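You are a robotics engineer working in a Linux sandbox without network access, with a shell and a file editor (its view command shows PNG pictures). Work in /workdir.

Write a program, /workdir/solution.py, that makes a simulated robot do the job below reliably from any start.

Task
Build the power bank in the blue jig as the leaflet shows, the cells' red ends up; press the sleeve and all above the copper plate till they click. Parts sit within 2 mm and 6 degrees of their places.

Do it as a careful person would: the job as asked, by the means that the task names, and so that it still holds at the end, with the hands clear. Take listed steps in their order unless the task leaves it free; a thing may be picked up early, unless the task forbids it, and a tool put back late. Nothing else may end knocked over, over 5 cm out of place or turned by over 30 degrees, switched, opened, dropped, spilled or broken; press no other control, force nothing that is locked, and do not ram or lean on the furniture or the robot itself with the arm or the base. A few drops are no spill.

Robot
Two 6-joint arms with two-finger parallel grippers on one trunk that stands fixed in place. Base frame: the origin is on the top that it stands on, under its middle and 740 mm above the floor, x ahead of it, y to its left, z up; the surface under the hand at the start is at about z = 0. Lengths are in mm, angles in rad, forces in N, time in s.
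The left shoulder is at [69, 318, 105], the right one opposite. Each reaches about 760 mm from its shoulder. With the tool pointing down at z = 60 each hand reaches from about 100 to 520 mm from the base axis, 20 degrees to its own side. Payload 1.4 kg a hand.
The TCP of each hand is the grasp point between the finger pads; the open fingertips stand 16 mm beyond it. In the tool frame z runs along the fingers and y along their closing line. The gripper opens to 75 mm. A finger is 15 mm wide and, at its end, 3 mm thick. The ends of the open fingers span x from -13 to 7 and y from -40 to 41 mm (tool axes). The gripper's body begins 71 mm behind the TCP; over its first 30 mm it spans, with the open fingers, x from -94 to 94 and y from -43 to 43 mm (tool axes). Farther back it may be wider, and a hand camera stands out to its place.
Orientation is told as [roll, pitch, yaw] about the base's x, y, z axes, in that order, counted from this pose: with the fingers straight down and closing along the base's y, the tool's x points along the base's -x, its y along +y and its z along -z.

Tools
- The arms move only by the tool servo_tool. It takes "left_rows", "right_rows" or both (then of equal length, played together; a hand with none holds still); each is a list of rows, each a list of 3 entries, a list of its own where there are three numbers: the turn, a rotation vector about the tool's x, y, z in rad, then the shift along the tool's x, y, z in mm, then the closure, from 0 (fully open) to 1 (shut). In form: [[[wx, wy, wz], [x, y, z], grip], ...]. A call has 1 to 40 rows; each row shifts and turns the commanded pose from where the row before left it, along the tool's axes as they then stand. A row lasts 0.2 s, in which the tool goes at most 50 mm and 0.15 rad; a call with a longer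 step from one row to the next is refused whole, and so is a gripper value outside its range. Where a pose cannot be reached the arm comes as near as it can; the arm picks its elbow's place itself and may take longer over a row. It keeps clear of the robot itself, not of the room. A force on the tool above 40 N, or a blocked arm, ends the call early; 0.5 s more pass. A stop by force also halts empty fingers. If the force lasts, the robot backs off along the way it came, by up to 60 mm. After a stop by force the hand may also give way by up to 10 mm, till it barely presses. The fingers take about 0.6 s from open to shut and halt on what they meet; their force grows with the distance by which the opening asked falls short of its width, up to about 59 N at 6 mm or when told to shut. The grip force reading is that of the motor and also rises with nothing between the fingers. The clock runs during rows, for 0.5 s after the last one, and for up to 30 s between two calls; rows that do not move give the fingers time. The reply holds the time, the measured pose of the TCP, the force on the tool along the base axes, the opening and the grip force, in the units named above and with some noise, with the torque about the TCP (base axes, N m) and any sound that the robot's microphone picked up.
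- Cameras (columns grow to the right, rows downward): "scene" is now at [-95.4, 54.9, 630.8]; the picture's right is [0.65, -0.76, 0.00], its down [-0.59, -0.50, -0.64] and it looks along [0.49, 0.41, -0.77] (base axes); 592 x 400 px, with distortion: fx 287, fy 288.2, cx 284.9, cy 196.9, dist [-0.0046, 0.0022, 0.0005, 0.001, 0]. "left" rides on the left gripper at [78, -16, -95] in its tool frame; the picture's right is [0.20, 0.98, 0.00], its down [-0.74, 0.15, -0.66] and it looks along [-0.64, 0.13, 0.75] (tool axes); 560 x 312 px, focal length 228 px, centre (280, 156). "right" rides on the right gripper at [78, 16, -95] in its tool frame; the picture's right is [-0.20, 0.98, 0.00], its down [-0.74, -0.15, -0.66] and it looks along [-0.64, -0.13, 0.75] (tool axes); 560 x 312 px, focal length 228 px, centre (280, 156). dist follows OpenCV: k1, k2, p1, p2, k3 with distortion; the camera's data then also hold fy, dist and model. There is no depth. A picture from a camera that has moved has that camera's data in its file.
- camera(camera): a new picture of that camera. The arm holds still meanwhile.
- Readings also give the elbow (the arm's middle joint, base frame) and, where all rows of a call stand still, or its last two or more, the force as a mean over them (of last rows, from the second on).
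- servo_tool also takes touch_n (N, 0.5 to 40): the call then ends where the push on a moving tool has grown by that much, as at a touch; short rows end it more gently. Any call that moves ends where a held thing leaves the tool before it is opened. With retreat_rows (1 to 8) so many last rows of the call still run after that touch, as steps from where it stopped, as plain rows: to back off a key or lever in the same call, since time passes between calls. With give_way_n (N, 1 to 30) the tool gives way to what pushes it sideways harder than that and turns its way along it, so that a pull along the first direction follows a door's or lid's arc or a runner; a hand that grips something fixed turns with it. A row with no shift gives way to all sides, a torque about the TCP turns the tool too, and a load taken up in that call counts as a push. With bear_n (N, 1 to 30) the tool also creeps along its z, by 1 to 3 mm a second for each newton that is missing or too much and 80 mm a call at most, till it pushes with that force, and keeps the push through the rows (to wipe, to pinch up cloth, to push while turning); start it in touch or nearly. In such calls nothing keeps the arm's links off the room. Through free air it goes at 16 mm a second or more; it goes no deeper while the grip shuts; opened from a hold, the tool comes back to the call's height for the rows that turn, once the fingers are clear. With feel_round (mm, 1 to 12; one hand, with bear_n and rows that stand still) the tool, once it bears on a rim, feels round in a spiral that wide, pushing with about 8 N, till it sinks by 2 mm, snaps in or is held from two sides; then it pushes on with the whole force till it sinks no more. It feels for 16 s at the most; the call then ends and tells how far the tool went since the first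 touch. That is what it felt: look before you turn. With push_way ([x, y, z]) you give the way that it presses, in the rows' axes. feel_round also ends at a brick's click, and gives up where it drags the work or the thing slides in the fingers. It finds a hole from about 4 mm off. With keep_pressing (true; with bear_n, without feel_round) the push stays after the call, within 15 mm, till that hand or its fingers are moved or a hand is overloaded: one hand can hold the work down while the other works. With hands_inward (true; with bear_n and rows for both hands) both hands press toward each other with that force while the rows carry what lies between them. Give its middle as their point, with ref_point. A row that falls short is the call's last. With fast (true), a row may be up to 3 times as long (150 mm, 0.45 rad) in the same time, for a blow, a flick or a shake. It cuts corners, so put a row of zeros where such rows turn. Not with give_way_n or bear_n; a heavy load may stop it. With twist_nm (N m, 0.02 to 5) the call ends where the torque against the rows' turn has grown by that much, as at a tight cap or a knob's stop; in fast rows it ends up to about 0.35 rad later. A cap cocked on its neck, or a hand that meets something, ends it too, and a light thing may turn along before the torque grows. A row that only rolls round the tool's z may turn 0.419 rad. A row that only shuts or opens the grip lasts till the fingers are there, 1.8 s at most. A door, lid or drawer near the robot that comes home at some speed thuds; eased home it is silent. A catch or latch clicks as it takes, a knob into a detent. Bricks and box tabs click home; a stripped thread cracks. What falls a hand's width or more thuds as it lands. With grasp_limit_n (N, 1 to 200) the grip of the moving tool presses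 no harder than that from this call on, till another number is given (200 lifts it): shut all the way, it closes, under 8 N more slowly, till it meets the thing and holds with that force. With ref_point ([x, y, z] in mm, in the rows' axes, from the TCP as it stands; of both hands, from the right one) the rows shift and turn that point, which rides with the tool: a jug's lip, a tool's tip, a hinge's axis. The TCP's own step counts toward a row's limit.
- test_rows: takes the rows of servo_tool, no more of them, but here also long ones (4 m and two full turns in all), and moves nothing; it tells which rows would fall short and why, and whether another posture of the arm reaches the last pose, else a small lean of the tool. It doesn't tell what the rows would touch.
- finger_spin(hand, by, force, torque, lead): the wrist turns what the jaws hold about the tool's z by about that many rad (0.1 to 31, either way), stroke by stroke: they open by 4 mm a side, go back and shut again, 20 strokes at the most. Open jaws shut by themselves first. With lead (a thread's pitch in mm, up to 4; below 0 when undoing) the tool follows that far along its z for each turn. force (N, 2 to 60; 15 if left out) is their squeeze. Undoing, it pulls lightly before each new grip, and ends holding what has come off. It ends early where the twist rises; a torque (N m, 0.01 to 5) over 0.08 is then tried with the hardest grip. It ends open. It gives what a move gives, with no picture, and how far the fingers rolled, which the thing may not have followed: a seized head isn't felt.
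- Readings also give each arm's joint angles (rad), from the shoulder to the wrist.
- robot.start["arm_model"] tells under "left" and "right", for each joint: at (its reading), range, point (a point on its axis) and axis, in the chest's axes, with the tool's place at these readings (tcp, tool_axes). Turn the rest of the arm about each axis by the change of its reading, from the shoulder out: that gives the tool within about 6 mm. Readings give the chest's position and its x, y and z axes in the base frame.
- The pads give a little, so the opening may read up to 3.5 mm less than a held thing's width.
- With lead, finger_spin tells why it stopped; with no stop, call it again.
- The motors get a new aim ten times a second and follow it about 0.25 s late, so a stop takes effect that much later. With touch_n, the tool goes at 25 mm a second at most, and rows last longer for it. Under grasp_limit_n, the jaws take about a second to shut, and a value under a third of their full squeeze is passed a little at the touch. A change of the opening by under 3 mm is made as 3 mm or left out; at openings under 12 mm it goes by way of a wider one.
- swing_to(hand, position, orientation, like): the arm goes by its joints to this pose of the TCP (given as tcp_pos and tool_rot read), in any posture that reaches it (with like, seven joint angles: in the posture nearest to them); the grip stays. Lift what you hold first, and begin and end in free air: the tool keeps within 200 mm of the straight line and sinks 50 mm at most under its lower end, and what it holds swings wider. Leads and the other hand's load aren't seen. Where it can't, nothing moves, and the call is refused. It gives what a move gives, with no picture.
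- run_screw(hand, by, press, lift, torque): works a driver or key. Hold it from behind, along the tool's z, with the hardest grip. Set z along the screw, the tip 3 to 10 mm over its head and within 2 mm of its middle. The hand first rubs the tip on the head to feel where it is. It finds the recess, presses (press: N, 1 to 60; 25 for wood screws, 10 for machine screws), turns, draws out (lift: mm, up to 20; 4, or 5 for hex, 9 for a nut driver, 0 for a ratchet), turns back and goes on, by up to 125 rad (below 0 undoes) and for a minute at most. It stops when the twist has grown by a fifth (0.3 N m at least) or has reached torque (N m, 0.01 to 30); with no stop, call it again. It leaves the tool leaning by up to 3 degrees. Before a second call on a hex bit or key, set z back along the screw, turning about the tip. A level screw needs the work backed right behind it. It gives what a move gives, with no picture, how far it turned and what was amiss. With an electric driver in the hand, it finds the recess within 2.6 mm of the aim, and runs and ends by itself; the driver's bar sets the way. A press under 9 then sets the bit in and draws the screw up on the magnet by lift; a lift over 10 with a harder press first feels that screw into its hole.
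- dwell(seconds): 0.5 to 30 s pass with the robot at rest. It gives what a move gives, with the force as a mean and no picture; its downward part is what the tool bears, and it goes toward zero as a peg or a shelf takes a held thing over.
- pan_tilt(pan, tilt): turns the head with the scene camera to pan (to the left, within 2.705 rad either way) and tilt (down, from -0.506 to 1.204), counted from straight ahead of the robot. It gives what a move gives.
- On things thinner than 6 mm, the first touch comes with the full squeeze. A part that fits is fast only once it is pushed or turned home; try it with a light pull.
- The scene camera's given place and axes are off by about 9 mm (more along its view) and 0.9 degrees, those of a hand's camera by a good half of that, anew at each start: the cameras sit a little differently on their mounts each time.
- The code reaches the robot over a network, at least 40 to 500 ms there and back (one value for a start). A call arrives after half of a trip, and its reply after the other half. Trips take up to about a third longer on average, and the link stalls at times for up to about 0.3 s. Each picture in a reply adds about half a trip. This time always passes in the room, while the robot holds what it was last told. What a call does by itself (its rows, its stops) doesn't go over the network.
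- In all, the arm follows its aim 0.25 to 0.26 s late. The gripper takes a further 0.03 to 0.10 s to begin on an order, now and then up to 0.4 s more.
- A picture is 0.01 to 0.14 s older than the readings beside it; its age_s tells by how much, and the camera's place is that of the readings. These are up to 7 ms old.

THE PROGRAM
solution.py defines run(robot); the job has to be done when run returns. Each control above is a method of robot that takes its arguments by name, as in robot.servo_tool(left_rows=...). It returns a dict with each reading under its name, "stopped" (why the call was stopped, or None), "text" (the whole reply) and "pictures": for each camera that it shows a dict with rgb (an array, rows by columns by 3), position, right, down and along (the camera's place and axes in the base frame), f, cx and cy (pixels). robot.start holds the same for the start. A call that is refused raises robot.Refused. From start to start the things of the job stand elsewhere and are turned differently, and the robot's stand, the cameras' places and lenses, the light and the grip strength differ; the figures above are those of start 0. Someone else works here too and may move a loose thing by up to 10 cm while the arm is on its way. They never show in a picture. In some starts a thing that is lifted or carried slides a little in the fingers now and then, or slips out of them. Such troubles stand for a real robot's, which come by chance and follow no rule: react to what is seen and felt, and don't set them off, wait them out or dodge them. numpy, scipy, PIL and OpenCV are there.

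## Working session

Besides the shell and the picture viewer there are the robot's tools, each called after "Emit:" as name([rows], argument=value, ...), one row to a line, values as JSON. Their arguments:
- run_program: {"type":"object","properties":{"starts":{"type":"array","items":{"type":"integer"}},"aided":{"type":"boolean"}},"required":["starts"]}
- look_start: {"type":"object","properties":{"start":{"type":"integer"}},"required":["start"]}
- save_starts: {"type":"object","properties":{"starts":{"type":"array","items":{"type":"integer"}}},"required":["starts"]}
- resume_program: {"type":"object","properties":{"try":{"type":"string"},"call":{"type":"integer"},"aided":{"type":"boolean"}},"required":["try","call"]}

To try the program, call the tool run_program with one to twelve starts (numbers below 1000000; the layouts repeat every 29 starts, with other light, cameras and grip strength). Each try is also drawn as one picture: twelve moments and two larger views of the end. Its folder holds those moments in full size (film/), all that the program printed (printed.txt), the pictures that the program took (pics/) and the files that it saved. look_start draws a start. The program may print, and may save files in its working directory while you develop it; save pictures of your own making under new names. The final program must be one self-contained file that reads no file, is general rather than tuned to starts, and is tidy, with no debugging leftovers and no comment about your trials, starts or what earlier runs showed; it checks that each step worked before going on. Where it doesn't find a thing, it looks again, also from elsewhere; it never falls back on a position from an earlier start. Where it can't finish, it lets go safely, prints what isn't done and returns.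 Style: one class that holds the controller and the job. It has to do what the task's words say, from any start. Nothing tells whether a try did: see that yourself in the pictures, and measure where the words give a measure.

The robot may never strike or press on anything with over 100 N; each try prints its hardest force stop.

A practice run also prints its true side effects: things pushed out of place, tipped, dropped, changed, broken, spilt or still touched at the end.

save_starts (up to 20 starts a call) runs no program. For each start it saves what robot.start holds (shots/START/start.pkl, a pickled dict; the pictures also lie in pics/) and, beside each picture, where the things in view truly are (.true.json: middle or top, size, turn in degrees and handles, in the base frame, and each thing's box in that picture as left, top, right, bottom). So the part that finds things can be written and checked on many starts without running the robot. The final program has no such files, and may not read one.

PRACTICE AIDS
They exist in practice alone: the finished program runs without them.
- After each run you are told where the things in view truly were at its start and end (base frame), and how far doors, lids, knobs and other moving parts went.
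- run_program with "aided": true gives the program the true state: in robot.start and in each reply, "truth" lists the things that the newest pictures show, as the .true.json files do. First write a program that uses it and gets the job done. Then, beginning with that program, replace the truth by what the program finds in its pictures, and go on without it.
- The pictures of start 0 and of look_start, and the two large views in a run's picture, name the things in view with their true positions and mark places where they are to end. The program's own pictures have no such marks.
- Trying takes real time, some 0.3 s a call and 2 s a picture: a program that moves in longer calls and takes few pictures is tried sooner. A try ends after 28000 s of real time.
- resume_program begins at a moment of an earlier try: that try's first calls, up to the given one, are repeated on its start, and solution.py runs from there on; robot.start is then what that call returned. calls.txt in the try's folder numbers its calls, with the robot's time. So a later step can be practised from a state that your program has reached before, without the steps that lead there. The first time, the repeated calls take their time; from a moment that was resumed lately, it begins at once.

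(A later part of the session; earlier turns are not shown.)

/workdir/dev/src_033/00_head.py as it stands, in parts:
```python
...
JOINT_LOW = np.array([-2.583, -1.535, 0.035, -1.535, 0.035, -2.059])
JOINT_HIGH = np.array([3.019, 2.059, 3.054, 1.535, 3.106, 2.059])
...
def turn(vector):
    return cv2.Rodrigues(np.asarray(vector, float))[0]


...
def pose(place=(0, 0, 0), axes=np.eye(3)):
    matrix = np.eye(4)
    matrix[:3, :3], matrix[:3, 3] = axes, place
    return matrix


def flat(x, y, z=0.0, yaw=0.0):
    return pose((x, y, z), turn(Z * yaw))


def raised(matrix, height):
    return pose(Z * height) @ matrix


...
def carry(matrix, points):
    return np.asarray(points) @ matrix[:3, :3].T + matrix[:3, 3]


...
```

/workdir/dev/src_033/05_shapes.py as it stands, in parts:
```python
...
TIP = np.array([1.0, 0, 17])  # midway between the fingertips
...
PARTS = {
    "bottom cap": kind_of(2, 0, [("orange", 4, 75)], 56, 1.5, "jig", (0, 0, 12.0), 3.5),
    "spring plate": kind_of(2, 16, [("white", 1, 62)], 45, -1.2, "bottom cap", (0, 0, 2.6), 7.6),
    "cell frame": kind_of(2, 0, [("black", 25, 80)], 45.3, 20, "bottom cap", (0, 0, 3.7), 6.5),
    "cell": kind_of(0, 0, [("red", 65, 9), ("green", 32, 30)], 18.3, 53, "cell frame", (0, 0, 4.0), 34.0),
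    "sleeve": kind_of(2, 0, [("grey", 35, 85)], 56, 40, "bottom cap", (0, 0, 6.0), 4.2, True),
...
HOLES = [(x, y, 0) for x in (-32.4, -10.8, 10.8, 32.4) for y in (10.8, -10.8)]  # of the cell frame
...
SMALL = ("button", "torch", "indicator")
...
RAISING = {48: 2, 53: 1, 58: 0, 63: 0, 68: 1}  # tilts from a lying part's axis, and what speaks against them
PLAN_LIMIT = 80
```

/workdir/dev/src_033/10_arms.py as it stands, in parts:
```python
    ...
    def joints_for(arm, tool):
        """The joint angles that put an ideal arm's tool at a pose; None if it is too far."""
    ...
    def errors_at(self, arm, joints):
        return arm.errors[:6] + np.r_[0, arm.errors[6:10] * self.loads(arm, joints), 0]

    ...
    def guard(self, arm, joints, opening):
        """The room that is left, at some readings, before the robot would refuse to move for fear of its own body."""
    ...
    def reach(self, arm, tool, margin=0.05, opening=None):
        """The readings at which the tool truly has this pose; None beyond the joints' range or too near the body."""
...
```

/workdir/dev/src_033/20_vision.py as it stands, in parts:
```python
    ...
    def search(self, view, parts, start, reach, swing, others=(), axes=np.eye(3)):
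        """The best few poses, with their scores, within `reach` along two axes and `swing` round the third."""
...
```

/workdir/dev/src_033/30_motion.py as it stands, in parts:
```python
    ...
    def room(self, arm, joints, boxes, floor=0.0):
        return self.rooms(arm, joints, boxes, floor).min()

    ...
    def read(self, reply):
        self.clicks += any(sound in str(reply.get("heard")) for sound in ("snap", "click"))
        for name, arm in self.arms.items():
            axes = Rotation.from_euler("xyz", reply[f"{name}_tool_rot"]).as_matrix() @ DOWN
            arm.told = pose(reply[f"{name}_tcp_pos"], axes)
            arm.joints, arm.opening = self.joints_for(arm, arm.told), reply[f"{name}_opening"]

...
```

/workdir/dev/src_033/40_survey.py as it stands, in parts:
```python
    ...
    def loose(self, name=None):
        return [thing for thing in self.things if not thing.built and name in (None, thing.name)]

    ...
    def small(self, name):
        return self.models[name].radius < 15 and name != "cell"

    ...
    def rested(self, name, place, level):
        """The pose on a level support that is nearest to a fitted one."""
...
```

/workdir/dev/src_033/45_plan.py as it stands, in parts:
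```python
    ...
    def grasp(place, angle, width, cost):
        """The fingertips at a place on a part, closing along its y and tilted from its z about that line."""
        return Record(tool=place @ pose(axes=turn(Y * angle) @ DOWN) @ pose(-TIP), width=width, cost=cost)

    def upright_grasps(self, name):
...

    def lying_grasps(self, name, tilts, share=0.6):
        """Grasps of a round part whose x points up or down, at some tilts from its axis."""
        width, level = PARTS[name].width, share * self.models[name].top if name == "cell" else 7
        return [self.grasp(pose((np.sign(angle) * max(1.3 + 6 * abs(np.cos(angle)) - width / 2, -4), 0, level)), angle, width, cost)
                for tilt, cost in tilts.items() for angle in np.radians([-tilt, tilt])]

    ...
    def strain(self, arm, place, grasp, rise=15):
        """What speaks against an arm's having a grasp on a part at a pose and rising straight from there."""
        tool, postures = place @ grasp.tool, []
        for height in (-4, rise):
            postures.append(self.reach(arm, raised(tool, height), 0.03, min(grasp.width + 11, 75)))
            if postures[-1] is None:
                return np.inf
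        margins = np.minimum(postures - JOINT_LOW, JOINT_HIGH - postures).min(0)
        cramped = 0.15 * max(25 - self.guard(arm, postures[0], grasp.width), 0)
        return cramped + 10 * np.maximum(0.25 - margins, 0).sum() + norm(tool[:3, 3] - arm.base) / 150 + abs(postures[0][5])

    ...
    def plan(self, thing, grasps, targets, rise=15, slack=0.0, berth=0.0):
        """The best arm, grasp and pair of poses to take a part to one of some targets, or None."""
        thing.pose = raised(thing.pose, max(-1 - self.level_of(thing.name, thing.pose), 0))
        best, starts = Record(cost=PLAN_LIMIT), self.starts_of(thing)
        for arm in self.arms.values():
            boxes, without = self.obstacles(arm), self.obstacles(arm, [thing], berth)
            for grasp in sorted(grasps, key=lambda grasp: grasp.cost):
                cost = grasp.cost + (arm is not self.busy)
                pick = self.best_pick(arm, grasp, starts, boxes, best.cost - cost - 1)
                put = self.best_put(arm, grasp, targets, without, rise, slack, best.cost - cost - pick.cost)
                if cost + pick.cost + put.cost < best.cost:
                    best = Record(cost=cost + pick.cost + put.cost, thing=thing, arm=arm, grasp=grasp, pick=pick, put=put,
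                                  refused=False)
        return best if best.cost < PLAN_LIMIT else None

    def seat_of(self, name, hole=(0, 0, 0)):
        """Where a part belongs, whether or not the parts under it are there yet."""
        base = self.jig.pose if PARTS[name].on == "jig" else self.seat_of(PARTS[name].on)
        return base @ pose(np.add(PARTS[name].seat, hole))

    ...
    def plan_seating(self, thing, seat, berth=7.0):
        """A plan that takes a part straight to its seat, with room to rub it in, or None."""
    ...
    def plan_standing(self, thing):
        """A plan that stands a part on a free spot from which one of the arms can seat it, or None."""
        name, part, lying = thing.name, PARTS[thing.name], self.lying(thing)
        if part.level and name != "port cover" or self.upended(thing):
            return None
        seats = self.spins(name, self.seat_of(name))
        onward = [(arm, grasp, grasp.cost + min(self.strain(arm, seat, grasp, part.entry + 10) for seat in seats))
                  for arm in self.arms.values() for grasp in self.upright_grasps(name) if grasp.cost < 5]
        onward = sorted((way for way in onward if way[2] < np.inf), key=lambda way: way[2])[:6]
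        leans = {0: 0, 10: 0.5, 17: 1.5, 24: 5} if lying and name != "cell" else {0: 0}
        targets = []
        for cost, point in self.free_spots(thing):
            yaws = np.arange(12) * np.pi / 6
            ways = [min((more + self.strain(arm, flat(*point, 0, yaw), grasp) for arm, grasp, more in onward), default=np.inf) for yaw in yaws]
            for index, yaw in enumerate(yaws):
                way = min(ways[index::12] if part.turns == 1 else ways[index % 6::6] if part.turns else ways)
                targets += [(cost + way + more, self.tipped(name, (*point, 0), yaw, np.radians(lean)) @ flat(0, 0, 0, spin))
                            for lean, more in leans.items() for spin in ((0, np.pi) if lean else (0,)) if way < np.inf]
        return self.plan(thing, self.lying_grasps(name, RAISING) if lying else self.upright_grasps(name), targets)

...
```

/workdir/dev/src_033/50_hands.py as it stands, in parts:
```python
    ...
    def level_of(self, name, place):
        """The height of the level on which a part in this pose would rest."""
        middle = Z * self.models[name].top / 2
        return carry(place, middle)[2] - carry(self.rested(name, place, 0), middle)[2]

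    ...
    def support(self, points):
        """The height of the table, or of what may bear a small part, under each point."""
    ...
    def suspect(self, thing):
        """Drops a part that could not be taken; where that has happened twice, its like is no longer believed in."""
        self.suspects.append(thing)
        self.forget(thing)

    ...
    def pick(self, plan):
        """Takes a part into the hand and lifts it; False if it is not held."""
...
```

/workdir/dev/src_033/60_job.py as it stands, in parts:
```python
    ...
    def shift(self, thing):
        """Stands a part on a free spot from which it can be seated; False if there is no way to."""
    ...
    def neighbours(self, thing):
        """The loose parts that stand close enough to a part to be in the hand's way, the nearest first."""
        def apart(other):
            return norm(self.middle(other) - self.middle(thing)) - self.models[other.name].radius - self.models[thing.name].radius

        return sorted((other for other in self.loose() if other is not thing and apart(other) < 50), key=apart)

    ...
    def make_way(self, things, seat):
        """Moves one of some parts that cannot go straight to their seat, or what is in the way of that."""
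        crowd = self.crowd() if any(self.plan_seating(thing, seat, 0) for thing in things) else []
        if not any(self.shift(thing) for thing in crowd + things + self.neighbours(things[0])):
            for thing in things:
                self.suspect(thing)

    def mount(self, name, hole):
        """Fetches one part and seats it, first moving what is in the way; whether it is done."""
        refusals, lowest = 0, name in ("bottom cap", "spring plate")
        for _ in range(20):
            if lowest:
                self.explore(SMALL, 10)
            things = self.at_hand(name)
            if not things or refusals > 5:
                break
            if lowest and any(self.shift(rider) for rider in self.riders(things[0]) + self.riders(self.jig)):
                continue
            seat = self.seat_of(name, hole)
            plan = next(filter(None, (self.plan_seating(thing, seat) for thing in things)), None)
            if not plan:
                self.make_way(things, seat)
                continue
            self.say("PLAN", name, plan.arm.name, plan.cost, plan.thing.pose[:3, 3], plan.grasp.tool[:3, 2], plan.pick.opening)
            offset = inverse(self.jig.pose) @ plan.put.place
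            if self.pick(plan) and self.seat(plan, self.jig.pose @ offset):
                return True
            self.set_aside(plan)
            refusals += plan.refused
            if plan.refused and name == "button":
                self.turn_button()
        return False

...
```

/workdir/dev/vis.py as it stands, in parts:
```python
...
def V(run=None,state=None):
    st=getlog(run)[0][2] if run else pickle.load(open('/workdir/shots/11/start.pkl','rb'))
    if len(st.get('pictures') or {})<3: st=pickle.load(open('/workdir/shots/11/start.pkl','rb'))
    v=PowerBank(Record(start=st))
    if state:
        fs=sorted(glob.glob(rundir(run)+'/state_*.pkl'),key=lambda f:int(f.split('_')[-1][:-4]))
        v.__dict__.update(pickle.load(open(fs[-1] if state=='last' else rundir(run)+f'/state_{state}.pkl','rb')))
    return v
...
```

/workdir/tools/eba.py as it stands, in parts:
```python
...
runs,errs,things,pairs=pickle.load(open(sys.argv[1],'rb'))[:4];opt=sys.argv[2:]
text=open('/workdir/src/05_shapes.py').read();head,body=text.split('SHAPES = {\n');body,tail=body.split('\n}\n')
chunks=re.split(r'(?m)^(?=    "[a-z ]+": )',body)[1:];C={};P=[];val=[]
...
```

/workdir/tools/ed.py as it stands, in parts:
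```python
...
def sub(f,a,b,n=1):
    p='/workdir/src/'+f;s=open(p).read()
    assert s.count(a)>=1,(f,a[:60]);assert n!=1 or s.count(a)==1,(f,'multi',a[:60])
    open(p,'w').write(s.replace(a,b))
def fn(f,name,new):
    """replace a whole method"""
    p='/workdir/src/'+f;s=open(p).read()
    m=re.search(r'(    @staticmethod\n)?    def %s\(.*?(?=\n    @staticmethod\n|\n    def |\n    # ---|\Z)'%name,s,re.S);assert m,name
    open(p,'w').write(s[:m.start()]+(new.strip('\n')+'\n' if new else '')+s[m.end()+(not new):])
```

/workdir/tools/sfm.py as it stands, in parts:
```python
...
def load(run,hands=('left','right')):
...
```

```bash
cd /workdir && cat tools/ed.py; cat src/40_survey.py
```

```text
import re
def sub(f,a,b,n=1):
    p='/workdir/src/'+f;s=open(p).read()
    assert s.count(a)>=1,(f,a[:60]);assert n!=1 or s.count(a)==1,(f,'multi',a[:60])
    open(p,'w').write(s.replace(a,b))
def fn(f,name,new):
    """replace a whole method"""
    p='/workdir/src/'+f;s=open(p).read()
    m=re.search(r'(    @staticmethod\n)?    def %s\(.*?(?=\n    @staticmethod\n|\n    def |\n    # ---|\Z)'%name,s,re.S);assert m,name
    open(p,'w').write(s[:m.start()]+(new.strip('\n')+'\n' if new else '')+s[m.end()+(not new):])
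    # ------------------------------------------------------------------ things

    def add(self, name, place, loft=0.3, wobble=0.0, built=False, free=100.0):
        """Enters a thing, with the doubt in its height, tilt and place. Records compare by their number."""
        self.count += 1
        self.things.append(Record(number=self.count, name=name, pose=place, level=place[2, 3], loft=loft,
                                  wobble=wobble, free=free, proof=1.0, built=built, slot=None, looks=0))
        return self.things[-1]

    def middle(self, thing):
        return carry(thing.pose, Z * self.models[thing.name].top / 2)

    def around(self, thing=None):
        """The other things, as shapes that may hide one."""
        posts = [("post", pose(place)) for place in [np.zeros(3)] + [arm.base for arm in self.arms.values()]]
        return posts + [(other.name, other.pose) for other in self.things if other is not thing and other.name not in ("tray", "foot")]

    def missing(self):
        """The names of the parts of which too few are known for sure."""
        names = [thing.name for thing in self.things if thing.proof >= SURE]
        return [name for name in PARTS if names.count(name) < (len(HOLES) if name == "cell" else 1)]

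    def loose(self, name=None):
        return [thing for thing in self.things if not thing.built and name in (None, thing.name)]

    def tall(self):
        """The names of the loose parts that could be in the hand's way wherever someone puts them."""
        return [thing.name for thing in self.loose() if self.models[thing.name].top > 20]

    def look(self, arm):
        view = self.view_of(arm.name, self.robot.camera(camera=arm.name)["pictures"][arm.name])
        view.joints = self.joints_for(arm, view.told @ inverse(arm.mount))
        view.opening = arm.opening + 1.6 * bool(arm.held)
        arm.joints = view.joints
        self.place_view(view)
        self.mask_fingers(view)
        return view

    def shows(self, view, point, limit=360):
        pixel, ray = self.project(view, point), point - view.pose[:3, 3]
        inside = (pixel > -15).all() and (pixel < np.array(view.free.shape[::-1]) + 15).all()
        return inside and norm(ray) < limit and ray @ view.pose[:3, 2] > 40

    def sight(self, view, thing, least=3.0):
        """Looks for a known thing in a view, as far round its place as that is in doubt."""
        parts, doubt = [(thing.name, np.eye(4))], self.doubt_in(view, thing)
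        reach = 2.5 * np.sqrt(np.diag(doubt)[3:].max())
        others = self.before(view, parts, thing.pose, self.around(thing), reach)
        first, widths = thing.pose, (2, 1, 0.6)
        if max(reach, least) > 3:
            swing = 0 if self.models[thing.name].radius < 15 else min(2.5 * doubt[2, 2] ** 0.5, 0.25)
            doubt = doubt + spread(0, least / 2, least / 2, 0)
            first = self.locate(view, parts, first, doubt, np.clip(reach, least, 70), swing, others).pose
            widths = (3, 2, 1, 0.6) if reach > 20 else widths
        found = self.grade(view, parts, self.fit(view, parts, thing.pose, doubt, others, first, widths), others)
        nearness = np.clip((400 - norm(self.middle(thing) - view.pose[:3, 3])) / 170, 0, 1)
        found.proof = max(found.quality - self.models[thing.name].fair, -0.2) * nearness * np.clip(2 * found.share - 0.7, 0, 1)
        return found

    def review(self, view, things):
        """Sights things in a view; what it confirms gains proof and serves the calibration."""
        for thing in things:
            if self.shows(view, self.middle(thing)):
                found = self.sight(view, thing, 20 if thing.name == "foot" else 3)
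                self.say("  sight", thing.name, thing.number, found.score, found.fill, found.quality, found.share, gap(thing.pose, found.pose)[2:] * [57, 1, 1, 1])
                thing.proof = min(thing.proof + found.proof * (not thing.built), 1.0)
                if (found.share > 0.4 or found.count > 60) and found.quality > self.models[thing.name].fair + 0.03:
                    self.note(view, thing, found)
                elif found.share > 0.5 and not thing.built:
                    view.denied.append(thing)
                if thing.proof < 0:
                    self.things.remove(thing)
        if view.seen:
            self.calibrate()
            self.place_view(view)

    def cover(self, view, mask, points, margin=2):
        """Blanks the hull of some points in a mask of the view."""
        points = points[(points - view.pose[:3, 3]) @ view.pose[:3, 2] > 15]
        if len(points) > 2:
            hull = cv2.convexHull(np.int32(np.rint(self.project(view, points))))
            cv2.fillConvexPoly(mask, hull, 0)
            cv2.polylines(mask, [hull], True, 0, 2 * margin)

    def unexplained(self, view, name, colour):
        """A mask of where in a view a patch of a colour may tell of another part of one kind."""
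        mask, corners = view.free.copy(), np.array(list(itertools.product((-1, 1), repeat=3)))
        for place, half, _ in self.fixtures(self.arms[view.camera]) if colour in NEUTRAL else ():
            if max(half) < 400:
                edges = np.linspace(corners * (1, 1, -1), corners, 8).reshape(-1, 3)
                self.cover(view, mask, carry(place, edges * half * (0.85, 0.85, 1)), 0)
        for thing in self.things:
            model = self.models[thing.name]
            rival = thing.name != name and model.radius * model.top < 300 and not thing.built
            solid = thing.name not in BEARERS or thing.name == "foot" and colour == "black"
            if solid and thing.proof >= SURE and not rival and thing not in view.denied:
                self.cover(view, mask, carry(thing.pose, model.skin))
        return mask

    def blobs(self, view, colour, mask, least=6):
        """The pixels of each patch of a colour, the largest first."""
        patches = np.uint8(self.colour_map(view, colour) > 0.6) & mask
        if colour == "grey":
            patches = cv2.morphologyEx(patches, cv2.MORPH_OPEN, np.ones((7, 7)))
        count, labels, stats, _ = cv2.connectedComponentsWithStats(patches)
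        large = sorted((k for k in range(1, count) if stats[k, 4] >= least), key=lambda k: -stats[k, 4])
        return [np.argwhere(labels == k)[:, ::-1] for k in large[:40]]

    def tipped(self, name, point, yaw, tilt=np.pi / 2):
        """The pose of a round part that rests with its middle over a point and its top tilted toward a yaw."""
        model = self.models[name]
        height = (model.half[0] - 1) * np.sin(tilt) + model.top / 2 * abs(np.cos(tilt))
        return flat(*point, yaw) @ pose(Z * height, turn(Y * tilt)) @ pose(-Z * model.top / 2)

    def guesses(self, view, name, blob, height):
        """The poses that a patch suggests for a part, each with how far to search in yaw."""
        part = PARTS[name]
        spot = self.unproject(view, blob.mean(0), part.level + height)[:2]
        points = np.array([self.unproject(view, pixel, part.level + min(height, 9))[:2] for pixel in blob[::len(blob) // 60 + 1]])
        axis, centre = np.linalg.eigh(np.cov(points.T))[1][:, 1], (*points.mean(0), 0)
        yaw = np.arctan2(axis[1], axis[0])
        if part.turns:
            yaw -= np.pi / 2 * (name == "port cover")
            swing = np.pi / 2 if height > 15 else 0.35
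            return [(flat(*spot, part.level, yaw + k * np.pi), swing) for k in range(3 - part.turns)]
        standing = [flat(*spot)] + [self.swapped(name, flat(*spot))] * (name in self.dropped and name in MARKS)
        return [(place, 0) for place in standing + (self.fallen(name, centre, yaw) if height < 40 else [])]

    def fallen(self, name, point, yaw):
        """The ways in which a round part may lie or lean over a point."""
        places = [self.tipped(name, point, yaw + k * np.pi / 5) for k in range(0, 10, 5 if name == "cell" else 1)]
        return places + [self.tipped(name, point, k * np.pi / 3, 0.6) for k in range(6 * (name == "indicator"))]

    def on_table(self, point, eye=None):
        """Whether a point is on the job's part of the table and, seen from an eye, not behind a leaflet."""
        line = np.linspace(np.r_[point[:2], 5], eye, 12) if eye is not None else np.r_[point[:2], 5][None]
        return (-60 < point[0] < self.jig.pose[0, 3] + 340 and -400 < point[1] - self.jig.pose[1, 3] < 560
                and self.measure(self.boxes(self.walls), line).min() > -8)

    def discover(self, view, name):
        """Looks for more parts of one kind in the unexplained parts of a view."""
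        part, model = PARTS[name], self.models[name]
        for colour, height, size in part.cues:
            mask = self.unexplained(view, name, colour)
            for blob in self.blobs(view, colour, mask):
                spot = self.unproject(view, blob.mean(0), part.level + height)
                ray = spot - view.pose[:3, 3]
                extent = np.sqrt(len(blob) * (unit(ray) @ view.pose[:3, 2]) ** 3) * norm(ray) / view.f
                if not (0.5 < extent / size < 1.7 and norm(ray) < 330 and self.on_table(spot, view.pose[:3, 3])) or self.lookup(mask, blob).mean() < 0.5:
                    continue
                self.try_out(view, name, self.guesses(view, name, blob, height), 4 if model.radius < 15 else 10 + height / 3, mask)

    def best_fits(self, view, name, guesses, reach):
        """The fits of the most promising guesses at a part, the best first."""
        parts, (loft, wobble) = [(name, np.eye(4))], self.unrest(name)
        others = self.before(view, parts, guesses[0][0], self.around(), 40)
        others = [other for other in others if other[0] != name or norm(gap(other[1], guesses[0][0])[3:]) > 12]
        offers = [offer for place, swing in guesses
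                  for offer in self.search(view, parts, place, reach, swing, others)[:3 if swing else 1]]
        fits = [self.grade(view, parts, self.fit(view, parts, place, spread(wobble + 0.3, 20, 10, loft + 0.7), others), others)
                for score, place in sorted(offers, key=lambda offer: -offer[0])[:4] if score > 0.15]
        return sorted((found for found in fits if found.share > 0.6), key=lambda found: -found.quality)

    def small(self, name):
        return self.models[name].radius < 15 and name != "cell"

    def unrest(self, name):
        """By how many mm and degrees a loose part may be off its level and off the plumb."""
        return (4.0, 4.0) if self.small(name) else (1.0 if PARTS[name].level else 0.3, 0.0)

    def try_out(self, view, name, guesses, reach, mask):
        """Fits the most promising guesses at a part and claims the best of them."""
        model, fits = self.models[name], self.best_fits(view, name, guesses, reach)
        self.say("  guess", name, [(round(float(f.quality), 2), f.pose[:3, 3].round(), float(f.pose[2, 2].round(1))) for f in fits[:2]])
        for found in fits[:3]:
            if name in MARKS and self.upended(found) and self.wrong_end([view], name, found.pose):
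                found.pose = self.swapped(name, found.pose)
            if found.quality > max(model.fair + 0.05, 0.8 * fits[0].quality) and self.claim(name, found.pose):
                self.cover(view, mask, carry(found.pose, model.skin))

    def rested(self, name, place, level):
        """The pose on a level support that is nearest to a fitted one."""
        tilt = np.arccos(np.clip(place[2, 2], -1, 1))
        if tilt > 2.5:
            return self.swapped(name, self.rested(name, self.swapped(name, place), level))
        if tilt < (0.42 if name == "indicator" else 0.9):
            return flat(*place[:2, 3], level, yaw_of(place) * (self.models[name].radius > 15))
        middle = carry(place, Z * self.models[name].top / 2)
        return self.tipped(name, (*middle[:2], level), np.arctan2(place[1, 2], place[0, 2]), tilt if tilt < 0.9 else np.pi / 2)

    def weigh(self, thing):
        """A thing's fits in all kept views that show it, and the proof that they add up to."""
        fits = [(view, self.sight(view, thing)) for view in self.views if self.shows(view, self.middle(thing))]
        return fits, sum(found.proof for _, found in fits)

    def clash(self, first, second):
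        """Whether two things would take up the same room."""
        small, large = sorted((first, second), key=lambda thing: self.models[thing.name].radius)
        if large.name == "tray" and small.name != "tray" or large.name in BEARERS and self.models[small.name].radius < 15:
            return False
        model = self.models[large.name]
        beyond = np.abs(carry(inverse(large.pose), self.middle(small)) - Z * model.top / 2) - np.r_[model.half, model.top / 2 + 10]
        return beyond.max() < 0.4 * min(self.models[small.name].half)

    def unlikely(self, thing):
        """Whether a part is where its like has proved false, or belongs on the tray and is far from it."""
        def near(others, distance):
            return [norm(self.middle(other) - self.middle(thing)) < distance for other in others]

        kept = PARTS[thing.name].level and thing.name not in self.dropped
        return (sum(near([other for other in self.suspects if other.name == thing.name], 12)) > 1
                or kept and not all(near([other for other in self.things if other.name == "tray"], 240)))

    def claim(self, name, place):
        """Enters a newly fitted part, unless the kept views deny it or favour another in its room."""
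        known = self.things
        thing = self.add(name, self.rested(name, place, PARTS[name].level), *self.unrest(name))
        rivals = [other for other in known[:-1] if self.clash(thing, other)]
        self.things = rest = [other for other in known[:-1] if other not in rivals]
        fits, proof = self.weigh(thing)
        if proof < 0.03 or self.unlikely(thing) or any(other.built or self.weigh(other)[1] > proof - 0.02 for other in rivals):
            self.things = known[:-1]
            return False
        self.things, thing.proof = rest + [thing], min(proof, 1.0)
        for other in rivals:
            other.proof = -1
        for view, found in fits:
            if found.proof > 0:
                self.note(view, thing, found)
        self.calibrate(1)
        self.say("  NEW", name, thing.number, proof, self.middle(thing), thing.pose[2, 2], [(o.name, o.number) for o in rivals])
        return True

    def scan(self, view, but=None):
        """Takes from a view all that it tells of the arm's errors and of the things on the table, but for one."""
        things = [thing for thing in self.things if thing not in self.stack[1:] and thing is not but]
        for large in (True, False):
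            self.review(view, [thing for thing in things if (self.models[thing.name].radius > 30) == large])
        self.views = self.views[-17:] + [view]
        self.interest *= 1 - 0.85 * self.coverage(view, self.table, True)
        for name in sorted({*self.missing(), *self.tall(), *(thing.name for thing in view.denied)}, key=lambda name: -self.models[name].radius * self.models[name].top):
            self.discover(view, name)
        for kept in self.views:
            self.place_view(kept)
            kept.maps = {key: value for key, value in kept.maps.items() if key == "edges"}
        for first, second in itertools.combinations(self.things, 2):
            if first.name == second.name and min(first.proof, second.proof) >= 0 and not second.built and self.clash(first, second):
                weaker = min(first, second, key=lambda thing: thing.proof + thing.built)
                weaker.proof = -1
                self.things.remove(weaker)

    # ------------------------------------------------------------------ survey

    def find_jig(self, views):
        fits = []
        for view in views:
            for blob in self.blobs(view, "blue", view.free, 250)[:6]:
                place = self.unproject(view, blob.mean(0), 10)
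                if 100 < place[0] < 450:
                    fits.append(self.locate(view, [("jig", np.eye(4))], flat(*place[:2], 0, -np.pi / 2),
                                            spread(1, 10, 20, 8), 25, 0.2))
        best = max(fits, key=lambda found: found.score * found.share, default=None)
        if best is None or best.score < 0.25:
            return None
        return self.add("jig", flat(*best.pose[:2, 3], 0, yaw_of(best.pose)), 0.1, built=True)

    def find_walls(self, views, margin):
        """Boxes for the wall at the table's left end and for the leaflets that lean at its back."""
        x, y = self.jig.pose[:2, 3]
        ahead, across = np.arange(x + 170, x + 400, 2.0), np.arange(y - 1000, y + 800, 4.0)
        grid = np.dstack([*np.meshgrid(ahead, across, indexing="ij"), np.zeros((len(ahead), len(across)))])
        maps = {colour: np.max([cv2.remap(self.colour_map(view, colour), np.float32(self.project(view, grid)), None, cv2.INTER_LINEAR)
                                for view in views], 0) > 0.5 for colour in ("paper", "wood")}
        wall = max(across[maps["wood"].mean(0) > 0.3].max(initial=0), y + 450)
        boxes = [(pose((0, wall - margin + 490, 0)), (2000, 500, 2000), 0)]
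        paper = cv2.morphologyEx(np.uint8(maps["paper"] & (across < wall - 30)), cv2.MORPH_OPEN, np.ones((2, 2)))
        count, labels, stats, _ = cv2.connectedComponentsWithStats(cv2.morphologyEx(paper, cv2.MORPH_CLOSE, np.ones((9, 9))))
        for label in np.flatnonzero((stats[:, 2] > 40) & (stats[:, 1] + stats[:, 3] == len(ahead)) & (np.arange(count) > 0)):
            hull = cv2.convexHull(np.argwhere(labels == label)[:, ::-1])
            sheet = cv2.fillConvexPoly(np.zeros_like(paper), hull, 1) > 0
            foot = np.where(sheet.any(0), ahead[sheet.argmax(0)], np.inf)
            front = foot < np.percentile(foot[sheet.any(0)], 25) + 14
            slope, offset = np.polyfit(across[front], foot[front], 1)
            low, high = across[front][[0, -1]]
            low, high = (low, max(high, low + LEAFLET_WIDTH)) if high > y else (min(low, high - LEAFLET_WIDTH), high)
            place = flat(offset + slope * (low + high) / 2, (low + high) / 2, 0, -slope) @ pose(axes=turn(Y * LEAFLET_LEAN))
            boxes.append((place @ pose((60 - margin, 0, 190)), (60, (high - low) / 2 + margin + 15, 200), 0))
        return boxes

    def viewpoint(self, arm, target, distance):
        """A random posture, or None, from which the camera has a point in front of the fingers."""
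        outward = unit((target - arm.base) * (1, 1, 0))
        spot = carry(self.mount_of(arm), unit(np.array([0, -0.28, 1])) * distance)
        yaw, lean, roll = self.chance.uniform((-1.7, -0.3, -0.25), (1.7, 0.8, 0.25))
        axes = turn(np.cross(outward, Z) * lean) @ turn(outward * roll) @ turn(Z * (np.arctan2(*outward[1::-1]) + yaw)) @ DOWN
        return self.reach(arm, pose(target - axes @ spot, axes), 0.08)

    def sight_fingers(self, view):
        free, view.free = view.free, np.ones_like(view.free)
        parts, doubt = [("fingers", np.eye(4))], spread(0.8, 0.8, 6, 6)
        fits = [self.fit(view, parts, view.tool, doubt, first=first, widths=(3, 2, 1, 0.6))
                for _, first in self.search(view, parts, view.tool, 14, 0, axes=view.pose[:3, :3])]
        found, view.free = max(fits, key=lambda found: found.score), free
        if found.score > 0.5:
            self.note(view, None, found)

    def study(self, arm):
        """Calibrates an arm on pictures of the jig and of its own fingers, which it returns."""
        views, target = [], self.jig.pose[:3, 3]
        for distance in (330, 270, 230, 200, 200):
            boxes, margin = self.obstacles(arm), min(self.slop(arm), 45) + 22
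            postures = []
            for extra in np.repeat(np.arange(0, 200, 20), 60):
                joints = self.viewpoint(arm, target, distance + extra)
                if joints is not None and self.room(arm, joints, boxes, CRUISE - 19) > margin:
                    postures.append(joints)
                    if len(postures) == (25 if views else 1):
                        break
            postures.sort(key=lambda joints: -min([norm((joints - view.joints) * (2, 1, 1, 1, 2, 0.6)) for view in views] + [9]))
            if any(self.travel(arm, joints) for joints in postures[:4]):
                views.append(self.look(arm))
                self.learn(views[-1])
        arm.last, arm.studied = views[-1], True
        return views

    def learn(self, view):
        self.sight_fingers(view)
        found = self.sight(view, self.jig)
        if found.quality > 0.27 and found.share > 0.4:
            self.note(view, self.jig, found)
        self.calibrate(3)

    def rescan(self, view):
        """Scans a view that was taken before its arm was calibrated."""
        self.place_view(view)
        self.mask_fingers(view)
        view.seen[:] = [seen for seen in view.seen if not seen.thing]
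        self.sightings = [sighting for sighting in self.sightings if sighting.seen]
        self.scan(view)

    def coverage(self, view, points, exact=False):
        """How well a view shows each point of the table, from 0 to 1; exactly, with what hides them."""
        rays = points - view.pose[:3, 3]
        pixels = self.project(view, points)
        shown = ((pixels > 12) & (pixels < np.array(view.free.shape[::-1]) - 12)).all(1)
        shown &= (self.lookup(view.free, pixels) > 0) & (-rays[:, 2] > 0.5 * norm(rays)) & (rays @ view.pose[:3, 2] > 50)
        for name, place in self.around() if exact else ():
            if self.models[name].radius > 30 and self.models[name].top > 20:
                chosen = shown & (norm(points[:, :2] - place[:2, 3]) > 20)
                shown[chosen] = ~self.hides(name, place, view.pose[:3, 3], points[chosen])
        return shown * np.clip((360 - norm(rays)) / 130, 0, 1)

    def preview(self, arm, joints):
        """What is known beforehand of the view at some readings."""
        place = self.tool_at(arm, joints) @ self.mount_of(arm)
        return Record(pose=place, f=arm.last.f, centre=arm.last.centre, free=arm.last.free)

    def go_round(self, arm, thing, usual):
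        """Takes the camera where it sees an end of a lying thing, or another side than at the usual readings."""
        middle, boxes, offers = self.middle(thing), self.obstacles(arm), []
        known = unit(self.preview(arm, usual).pose[:3, 3] - middle)
        for distance in self.chance.uniform(175, 240, 300):
            joints = self.viewpoint(arm, middle, distance)
            if joints is not None:
                view = self.preview(arm, joints)
                ray = unit(view.pose[:3, 3] - middle)
                worth = min(abs(ray @ thing.pose[:3, 2]), 0.7) if self.lying(thing) else min(norm(ray - known), 0.55)
                worth *= self.coverage(view, middle[None], True)[0]
                offers.append((worth - 0.04 * norm(joints - usual) - distance / 1000, joints))
        offers.sort(key=lambda offer: -offer[0])
        free = (joints for _, joints in offers if self.room(arm, joints, boxes, CRUISE - 27) > 25)
        return any(self.travel(arm, joints) for joints in itertools.islice(free, 3))

    def best_views(self, arm, points, interest):
        """The postures of an arm that show most of what is of interest, each with its worth."""
        boxes, offers = self.obstacles(arm), []
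        for target in points[self.chance.choice(len(points), 300, p=interest / interest.sum())]:
            joints = self.viewpoint(arm, target, self.chance.uniform(170, 280))
            if joints is not None:
                view = self.preview(arm, joints)
                offers.append((self.coverage(view, points) @ interest, joints, view))
        offers.sort(key=lambda offer: -offer[0])
        free = (offer for offer in offers if self.room(arm, offer[1], boxes, CRUISE - 28) > 28)
        return [(self.coverage(view, points, True) @ interest, arm, joints) for _, joints, view in itertools.islice(free, 6)]

    def use(self, arm):
        """Parks the other arm."""
        for other in self.arms.values():
            if other is not arm:
                self.park(other)
        self.busy = arm

    def explore(self, names, limit=40):
        """Looks at the least known parts of the table until no part of these names is missing."""
        for _ in range(limit):
            if not set(names) & set(self.missing()):
                break
            doubtful = [thing for thing in self.loose() if thing.proof < SURE and thing.name in self.missing()]
            points = np.vstack([self.table] + [self.middle(thing) + Z * self.models[thing.name].top / 4 for thing in doubtful])
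            interest = np.r_[self.interest, [(20 + 200 * thing.proof) * 0.5 ** thing.looks for thing in doubtful]] + 1e-6
            offers = [offer for arm in self.arms.values() for offer in self.best_views(arm, points, interest)]
            for worth, arm, joints in sorted(offers, key=lambda offer: -offer[0] * (1.5 if offer[1] is self.busy else 1)):
                self.use(arm)
                if self.travel(arm, joints):
                    break
            view = self.look(self.busy)
            self.say("explore", self.busy.name, worth, self.interest.sum(), self.missing(), [(t.name, round(float(t.proof), 2)) for t in doubtful])
            for thing in doubtful:
                thing.looks += self.coverage(view, self.middle(thing)[None])[0]
            self.scan(view)
        return not set(names) & set(self.missing())

    def anchor(self, scenes, margin):
        """Gives the scene camera's views their poses by the large known things, and finds the walls anew."""
        parts = [(thing.name, inverse(self.jig.pose) @ thing.pose) for thing in self.things if self.models[thing.name].radius > 30]
        for view in scenes:
            found = self.locate(view, parts, self.jig.pose, spread(1, 1, 12, 10), 30, 0.0)
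            found = self.fit(view, parts, self.jig.pose, spread(1, 1, 12, 10), first=found.pose)
            self.say("anchor", found.score, gap(self.jig.pose, found.pose) * [57, 57, 57, 1, 1, 1])
            if found.score > 0.25:
                view.pose = self.jig.pose @ inverse(found.pose) @ view.pose
        self.walls = self.find_walls(scenes, margin)

    def find_furniture(self, scenes):
        """Enters the rack and the trays, which low fingers could meet; the next job's tray is kept clear of."""
        for name, offset in (("rack", (-185, 15)), ("next tray", (415, 30))):
            fits = [self.locate(view, [(name, np.eye(4))], self.jig.pose @ flat(*offset), spread(0.3, 20, 50, 0.5), 80, 0.4, self.around())
                    for view in scenes]
            found = max(fits, key=lambda found: found.score * found.share)
            self.say(name, found.score, found.quality, found.pose[:3, 3])
            if found.score > 0.33 and name == "rack":
                self.add(name, self.rested(name, found.pose, 0), built=True)
            elif found.score > 0.33:
                place = self.rested(name, found.pose, 0)
                self.walls += [(raised(place, 4), (75, 110, 4), 0), (raised(place, 12), (60, 100, 12), 0)]
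        for plate in self.loose("copper plate")[:1]:
            yaw = wrap(yaw_of(plate.pose) + np.pi / 2, np.pi) - np.pi / 2
            self.add("tray", flat(*plate.pose[:2, 3], 0, yaw) @ flat(35, 0), built=True)

    def survey(self):
        """Finds the jig, calibrates both arms and finds all parts; False if there is no jig."""
        for arm in self.arms.values():
            self.park(arm)
        scenes = []
        for pans in ((0.55, -0.45), (0.1, 1.0, -0.9)):
            for pan in pans if not self.jig else ():
                self.robot.pan_tilt(pan=pan, tilt=0.95)
                scenes.append(self.view_of("scene", self.robot.camera(camera="scene")["pictures"]["scene"]))
            self.jig = self.jig or self.find_jig(scenes)
        if not self.jig:
            return False
        x, y = self.jig.pose[:2, 3]
        self.stack, self.walls = [self.jig], self.find_walls(scenes, 25)
        self.table = np.array([(a, b, 10) for a in np.arange(-15, x + 300, 15) for b in np.arange(y - 370, y + 520, 15) if self.on_table((a, b))], float)
        self.interest = np.exp(-norm(self.table - (x + 40, y + 40, 10)) / 400)
        views = []
        for arm in sorted(self.arms.values(), key=lambda arm: -norm(arm.base - self.jig.pose[:3, 3])):
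            self.use(arm)
            views += self.study(arm)
        for arm in self.arms.values():
            self.add("foot", pose(arm.base), 0.5, built=True, free=0.01)
        for view in views[::-1]:
            self.rescan(view)
        self.anchor(scenes, 8)
        self.explore(PARTS)
        self.anchor(scenes, 3)
        self.find_furniture(scenes)
        for thing in filter(self.unlikely, self.loose()):
            self.forget(thing, 0)
            self.explore([thing.name], 10)
        self.say([(t.name, self.middle(t).round().tolist(), round(float(t.proof), 2)) for t in self.things])
        return True
```

```bash
cd /workdir && cat src/08_class.py && python - <<'E'
exec(open('tools/ed.py').read())
sub('45_plan.py','self.reach(arm, raised(tool, height), 0.03, min(grasp.width + 11, 75))','self.reach(arm, raised(tool, height), self.margin, min(grasp.width + 11, 75))')
sub('60_job.py','''        if not any(self.shift(thing) for thing in crowd + things + self.neighbours(things[0])):
            for thing in things:
                self.suspect(thing)
''','''        if not any(self.shift(thing) for thing in crowd + things + self.neighbours(things[0])):
            for thing in things if self.margin == LEAST_MARGIN else ():
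                self.suspect(thing)
            self.margin = LEAST_MARGIN
''')
sub('60_job.py','''        refusals, lowest = 0, name in ("bottom cap", "spring plate")
''','''        refusals, lowest, self.margin = 0, name in ("bottom cap", "spring plate"), MARGIN
''')
sub('05_shapes.py','PLAN_LIMIT = 80\n','PLAN_LIMIT = 80\nMARGIN, LEAST_MARGIN = 0.03, 0.011  # that plans keep to the joints\' ends, as a rule and at a pinch\n')
fn('50_hands.py','settled','''
    def floor_at(self, name, point):
        """The least level on which a part can rest with its middle over a point."""
        return (self.support(np.array([point]))[0] if self.small(name) else 0) - 1

    def settled(self, view, name, place):
        """A fitted pose, moved along its line of sight till it rests: on the table unless it is clearly higher."""
        own, middle = self.level_of(name, place), carry(place, Z * self.models[name].top / 2)
        level = own if own > 2.2 or not self.small(name) and own > -3.5 else np.clip(own, -1.0, 1.5)
        ray = middle - view.pose[:3, 3]
        if self.small(name):
            level = max(level, self.floor_at(name, middle + ray * (level - own) / ray[2]))
        return pose(ray * (level - own) / ray[2]) @ raised(self.rested(name, place, 0), own)
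''')
sub('45_plan.py','max(-1 - self.level_of(thing.name, thing.pose), 0))','max(self.floor_at(thing.name, self.middle(thing)) - self.level_of(thing.name, thing.pose), 0))')
E
grep -n "settled(" src/*.py | cut -c1-150; grep -n "def height_at" -A8 src/20_vision.py
```

```text
class PowerBank:
    """The controller of both arms and the job that they do."""

    def __init__(self, robot):
        self.robot = robot
        self.chance = np.random.default_rng(0)
        self.models = {name: self.model_of(layers) for name, layers in SHAPES.items()}
        self.skin = self.finger_points()
        self.arms = {name: Record(name=name, base=np.array([60.0, -300 * side, 0]), errors=ERROR_MEAN.copy(),
                                  slot=ERRORS * (side > 0), sag=np.zeros(6), slack=np.zeros(6),
                                  grip=0.0, held=None, last=None, studied=False)
                     for name, side in SIDE.items()}
        self.casts, self.views, self.sightings, self.things, self.walls = {}, [], [], [], []
        self.count, self.jig, self.doubt = 0, None, np.diag(np.tile(ERROR_SPREAD, 2) ** 2)
        self.busy, self.table, self.interest = None, np.zeros((0, 3)), np.zeros(0)
        self.stack, self.failures, self.suspects, self.clicks = [], [], [], 0
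        self.dropped, self.button_tried = set(), False
        self.read(robot.start)
        for name, arm in self.arms.items():
            self.lose_track(arm)
            arm.mount = inverse(arm.told) @ self.view_of(name, robot.start["pictures"][name]).told

src/50_hands.py:52:    def settled(self, view, name, place):
src/50_hands.py:117:        places = [self.settled(view, name, found.pose) for view in views for found in self.best_fits(view, name, guesses, 12)]
src/50_hands.py:133:        self.put_right(thing, self.settled(views[-1], name, best.pose))
src/50_hands.py:151:            return self.settled(view, name, found.pose)
60:    def height_at(model, heights, points):
61-        cells = ((points[..., :2] + model.half) * GRID).astype(int)
62-        return heights[np.clip(cells[..., 1], 0, heights.shape[0] - 1),
63-                       np.clip(cells[..., 0], 0, heights.shape[1] - 1)]
64-
65-    def hides(self, name, place, eye, points):
66-        """Which of the points the shape hides from the eye."""
67-        model, back = self.models[name], inverse(place)
68-        start = carry(back, points)
```

```bash
cd /workdir && python - <<'E'
exec(open('tools/ed.py').read())
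sub('08_class.py','self.dropped, self.button_tried = set(), False','self.dropped, self.button_tried, self.margin = set(), False, MARGIN')
E
python tools/build.py; cat > /tmp/p3.py <<'E'
exec(open('/workdir/dev/vis.py').read())
def desc(pl):
    if not pl: return None
    t=pl.grasp.tool;til=np.degrees(np.arctan2(t[0,2]+t[1,2],-t[2,2]))
    return f'{pl.arm.name[0]}{til:+.0f}:{pl.cost:.0f} op {pl.pick.opening} to {pl.put.place[:3,3].round()} {pl.put.place[2,2]:.1f}'
v=V('034_start150','545');v.margin=LEAST_MARGIN
th=v.loose('indicator')[0];p0=th.pose.copy()
for dz,dy in ((0,0),(-2,0),(0,-2),(-2,-2),(0,2)):
    th.pose=pose((0,dy,dz))@p0
    print(dz,dy,desc(v.plan_seating(th,v.seat_of('indicator'))),desc(v.plan_standing(th)))
v=V('030_start128','391');v.margin=MARGIN
for th in v.loose('cell'): print(v.middle(th).round(),desc(v.plan_seating(th,v.seat_of('cell',HOLES[len(v.stack)-4]))),desc(v.plan_standing(th)))
E
python /tmp/p3.py
```

```text
2500 lines
0 0 None None
-2 0 None None
0 -2 None None
-2 -2 None None
0 2 r-32:31 op 31 to [261.  35.  94.] 1.0 r-32:39 op 31 to [ 150. -119.    0.] 1.0
[135. 252.  33.] l-16:14 op 35.3 to [250. -24.  20.] 1.0 l-16:13 op 35.3 to [120.  97.   0.] 1.0
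```

```bash
cd /workdir && cat > /tmp/p4.py <<'E'
exec(open('/workdir/dev/vis.py').read())
import glob,re
v=V('034_start150','545');th=v.loose('indicator')[0];arm=v.arms['right']
errs=[]
for d in sorted(glob.glob('/workdir/runs/03[04]_*')):
    f=sorted(glob.glob(d+'/state_*.pkl'),key=lambda s:int(re.search(r'_(\d+).pkl',s).group(1)))[-2]
    errs.append(pickle.load(open(f,'rb'))['arms']['right'].errors)
pickle.dump(errs,open('/tmp/errs.pkl','wb'))
def best(til,op,hs,rolls,out=0):
    a=np.radians(til);g=v.grasp(flat(0,0,4.5)@pose(Z*6*abs(np.sin(a))),a,20,0);b=-99
    for roll in rolls:
        for k in range(3,10):
            half=Z*6
            tool=flat(75,-178+out,0,k*np.pi/12)@pose(half,turn(X*roll))@pose(-half)@g.tool
            gs=[]
            for h in hs:
                true=v.joints_for(arm,pose(-arm.errors[10:13])@raised(tool,h))
                j=true-v.errors_at(arm,true-arm.errors[:6])
                gs.append(-99 if ((true<JOINT_LOW)|(true>JOINT_HIGH)|(j<JOINT_LOW+.01)|(j>JOINT_HIGH-.01)).any() else v.guard(arm,j,op))
            b=max(b,min(gs))
    return b
for name,args in [('32 31 (-4,15)',(32,31,(-4,15),(0,-.21,.21))),('32 27 (-2,9)',(32,27,(-2,9),(0,-.21,.21))),('40 27 (-2,9)',(40,27,(-2,9),(0,-.21,.21))),('48 27 (-2,9)',(48,27,(-2,9),(0,-.21,.21))),('40 27 out3',(40,27,(-2,9),(0,-.21,.21),3)),('drag 32',(32,1,(5,14),(0,-.21,.21),5))]:
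    r=[]
    for e in errs:
        arm.errors=e;r.append(best(*args))
    print(name,np.sort(np.round(r)).astype(int))
E
python /tmp/p4.py; ls tools | tr '\n' ' '
```

```text
32 31 (-4,15) [ 5  5  7  7  7 11 11 12 13 13 14 14 14 15 16 19 19 20 21 40]
32 27 (-2,9) [ 6  6  6  8  8 12 12 13 14 14 15 16 16 18 18 21 21 22 23 41]
40 27 (-2,9) [ 7  8  8  9  9 11 13 14 14 14 15 16 16 18 18 19 19 20 21 42]
48 27 (-2,9) [ 9  9 10 10 11 13 14 14 14 15 16 16 16 18 18 18 19 19 20 41]
40 27 out3 [10 10 10 11 12 14 15 16 17 17 17 19 19 20 21 21 21 22 23 44]
drag 32 [ 6  7  8  9 11 12 12 15 15 16 18 19 20 20 21 27 27 28 29 46]
again.py aimtruth.py armfit.py ba2.py body.py body2.py body3.py body4.py body5.py btn.py build.py calls.py cells.py cmd.py crop.py disc.py discsum.py eba.py eba0.py ed.py fingerfit.py fingermask.py first.py gt.py guardchk.py jerr.py kin0.py layouts.py lg.sh mont.py ortho.py orthoshots.py plan2.py plan3.py plans.py raw.py rep.py rep4.sh rep5.sh replay.py rubs.py segs.py sfm.py sh.py smallq.py stops.py sum.py tones.py torch.py tr.py trc.py truths.py walls.py z.py 
```

```bash
cd /workdir && python - <<'E'
exec(open('tools/ed.py').read())
sub('45_plan.py','''    def lying_grasps(self''','''    def outstretched_grasps(self, name):
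        """Grasps of a small standing part with the very ends of slanting fingers, for where the hand has no room."""
        return [self.grasp(pose((2.5 * np.sign(angle), 0, 5.2)), angle, PARTS[name].width, 16)
                for angle in np.radians([-42, -34, 34, 42]) if name in SMALL]

    def lying_grasps(self''')
sub('45_plan.py','''        return self.plan(thing, self.lying_grasps(name, RAISING) if lying else self.upright_grasps(name), targets)''','''        grasps = self.lying_grasps(name, RAISING) if lying else self.upright_grasps(name) + self.outstretched_grasps(name)
        return self.plan(thing, grasps, targets)''')
E
python tools/build.py; cat > /tmp/p3.py <<'E'
exec(open('/workdir/dev/vis.py').read())
def desc(pl):
    if not pl: return None
    t=pl.grasp.tool;til=np.degrees(np.arctan2(t[0,2]+t[1,2],-t[2,2]))
    return f'{pl.arm.name[0]}{til:+.0f}:{pl.cost:.0f} op {pl.pick.opening} to {pl.put.place[:3,3].round()} {pl.put.place[2,2]:.1f}'
v=V('034_start150','545')
g=v.outstretched_grasps('indicator')[-1];print(carry(g.tool,TIP),g.tool[:3,3],g.tool[:3,2])
th=v.loose('indicator')[0];th.pose=flat(75,-178,0)
errs=pickle.load(open('/tmp/errs.pkl','rb'))
for e in errs:
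    v.arms['right'].errors=e;o=[]
    for m in (MARGIN,LEAST_MARGIN):
        v.margin=m;p=v.plan_standing(th);o.append(desc(p))
        if p: break
    print(o)
E
python /tmp/p3.py
```

```text
2506 lines
[2.5 0.  5.2] [14.62  0.   17.16] [-0.67  0.   -0.74]
['r-32:41 op 27 to [ 150. -119.    0.] 1.0']
[None, None]
['r-16:15 op 37 to [ 150. -164.    0.] 1.0']
['r-16:17 op 37 to [ 150. -164.    0.] 1.0']
['r-24:35 op 27 to [ 150. -119.    0.] 1.0']
['r-16:15 op 37 to [ 150. -119.    0.] 1.0']
['r-16:16 op 37 to [ 150. -164.    0.] 1.0']
['r+0:14 op 31 to [ 150. -119.    0.] 1.0']
['r-24:19 op 37 to [ 150. -119.    0.] 1.0']
['r-16:15 op 37 to [ 150. -119.    0.] 1.0']
['r-16:17 op 37 to [ 150. -164.    0.] 1.0']
['r-16:16 op 37 to [ 150. -164.    0.] 1.0']
[None, 'r-32:27 op 37 to [ 150. -119.    0.] 1.0']
[None, None]
['r-24:34 op 27 to [ 150. -119.    0.] 1.0']
[None, 'r-24:35 op 27 to [ 150. -119.    0.] 1.0']
['r-16:15 op 37 to [ 150. -164.    0.] 1.0']
[None, 'r-24:36 op 27 to [ 150. -164.    0.] 1.0']
['r-24:20 op 37 to [ 150. -119.    0.] 1.0']
['r-16:17 op 37 to [ 150. -164.    0.] 1.0']
```

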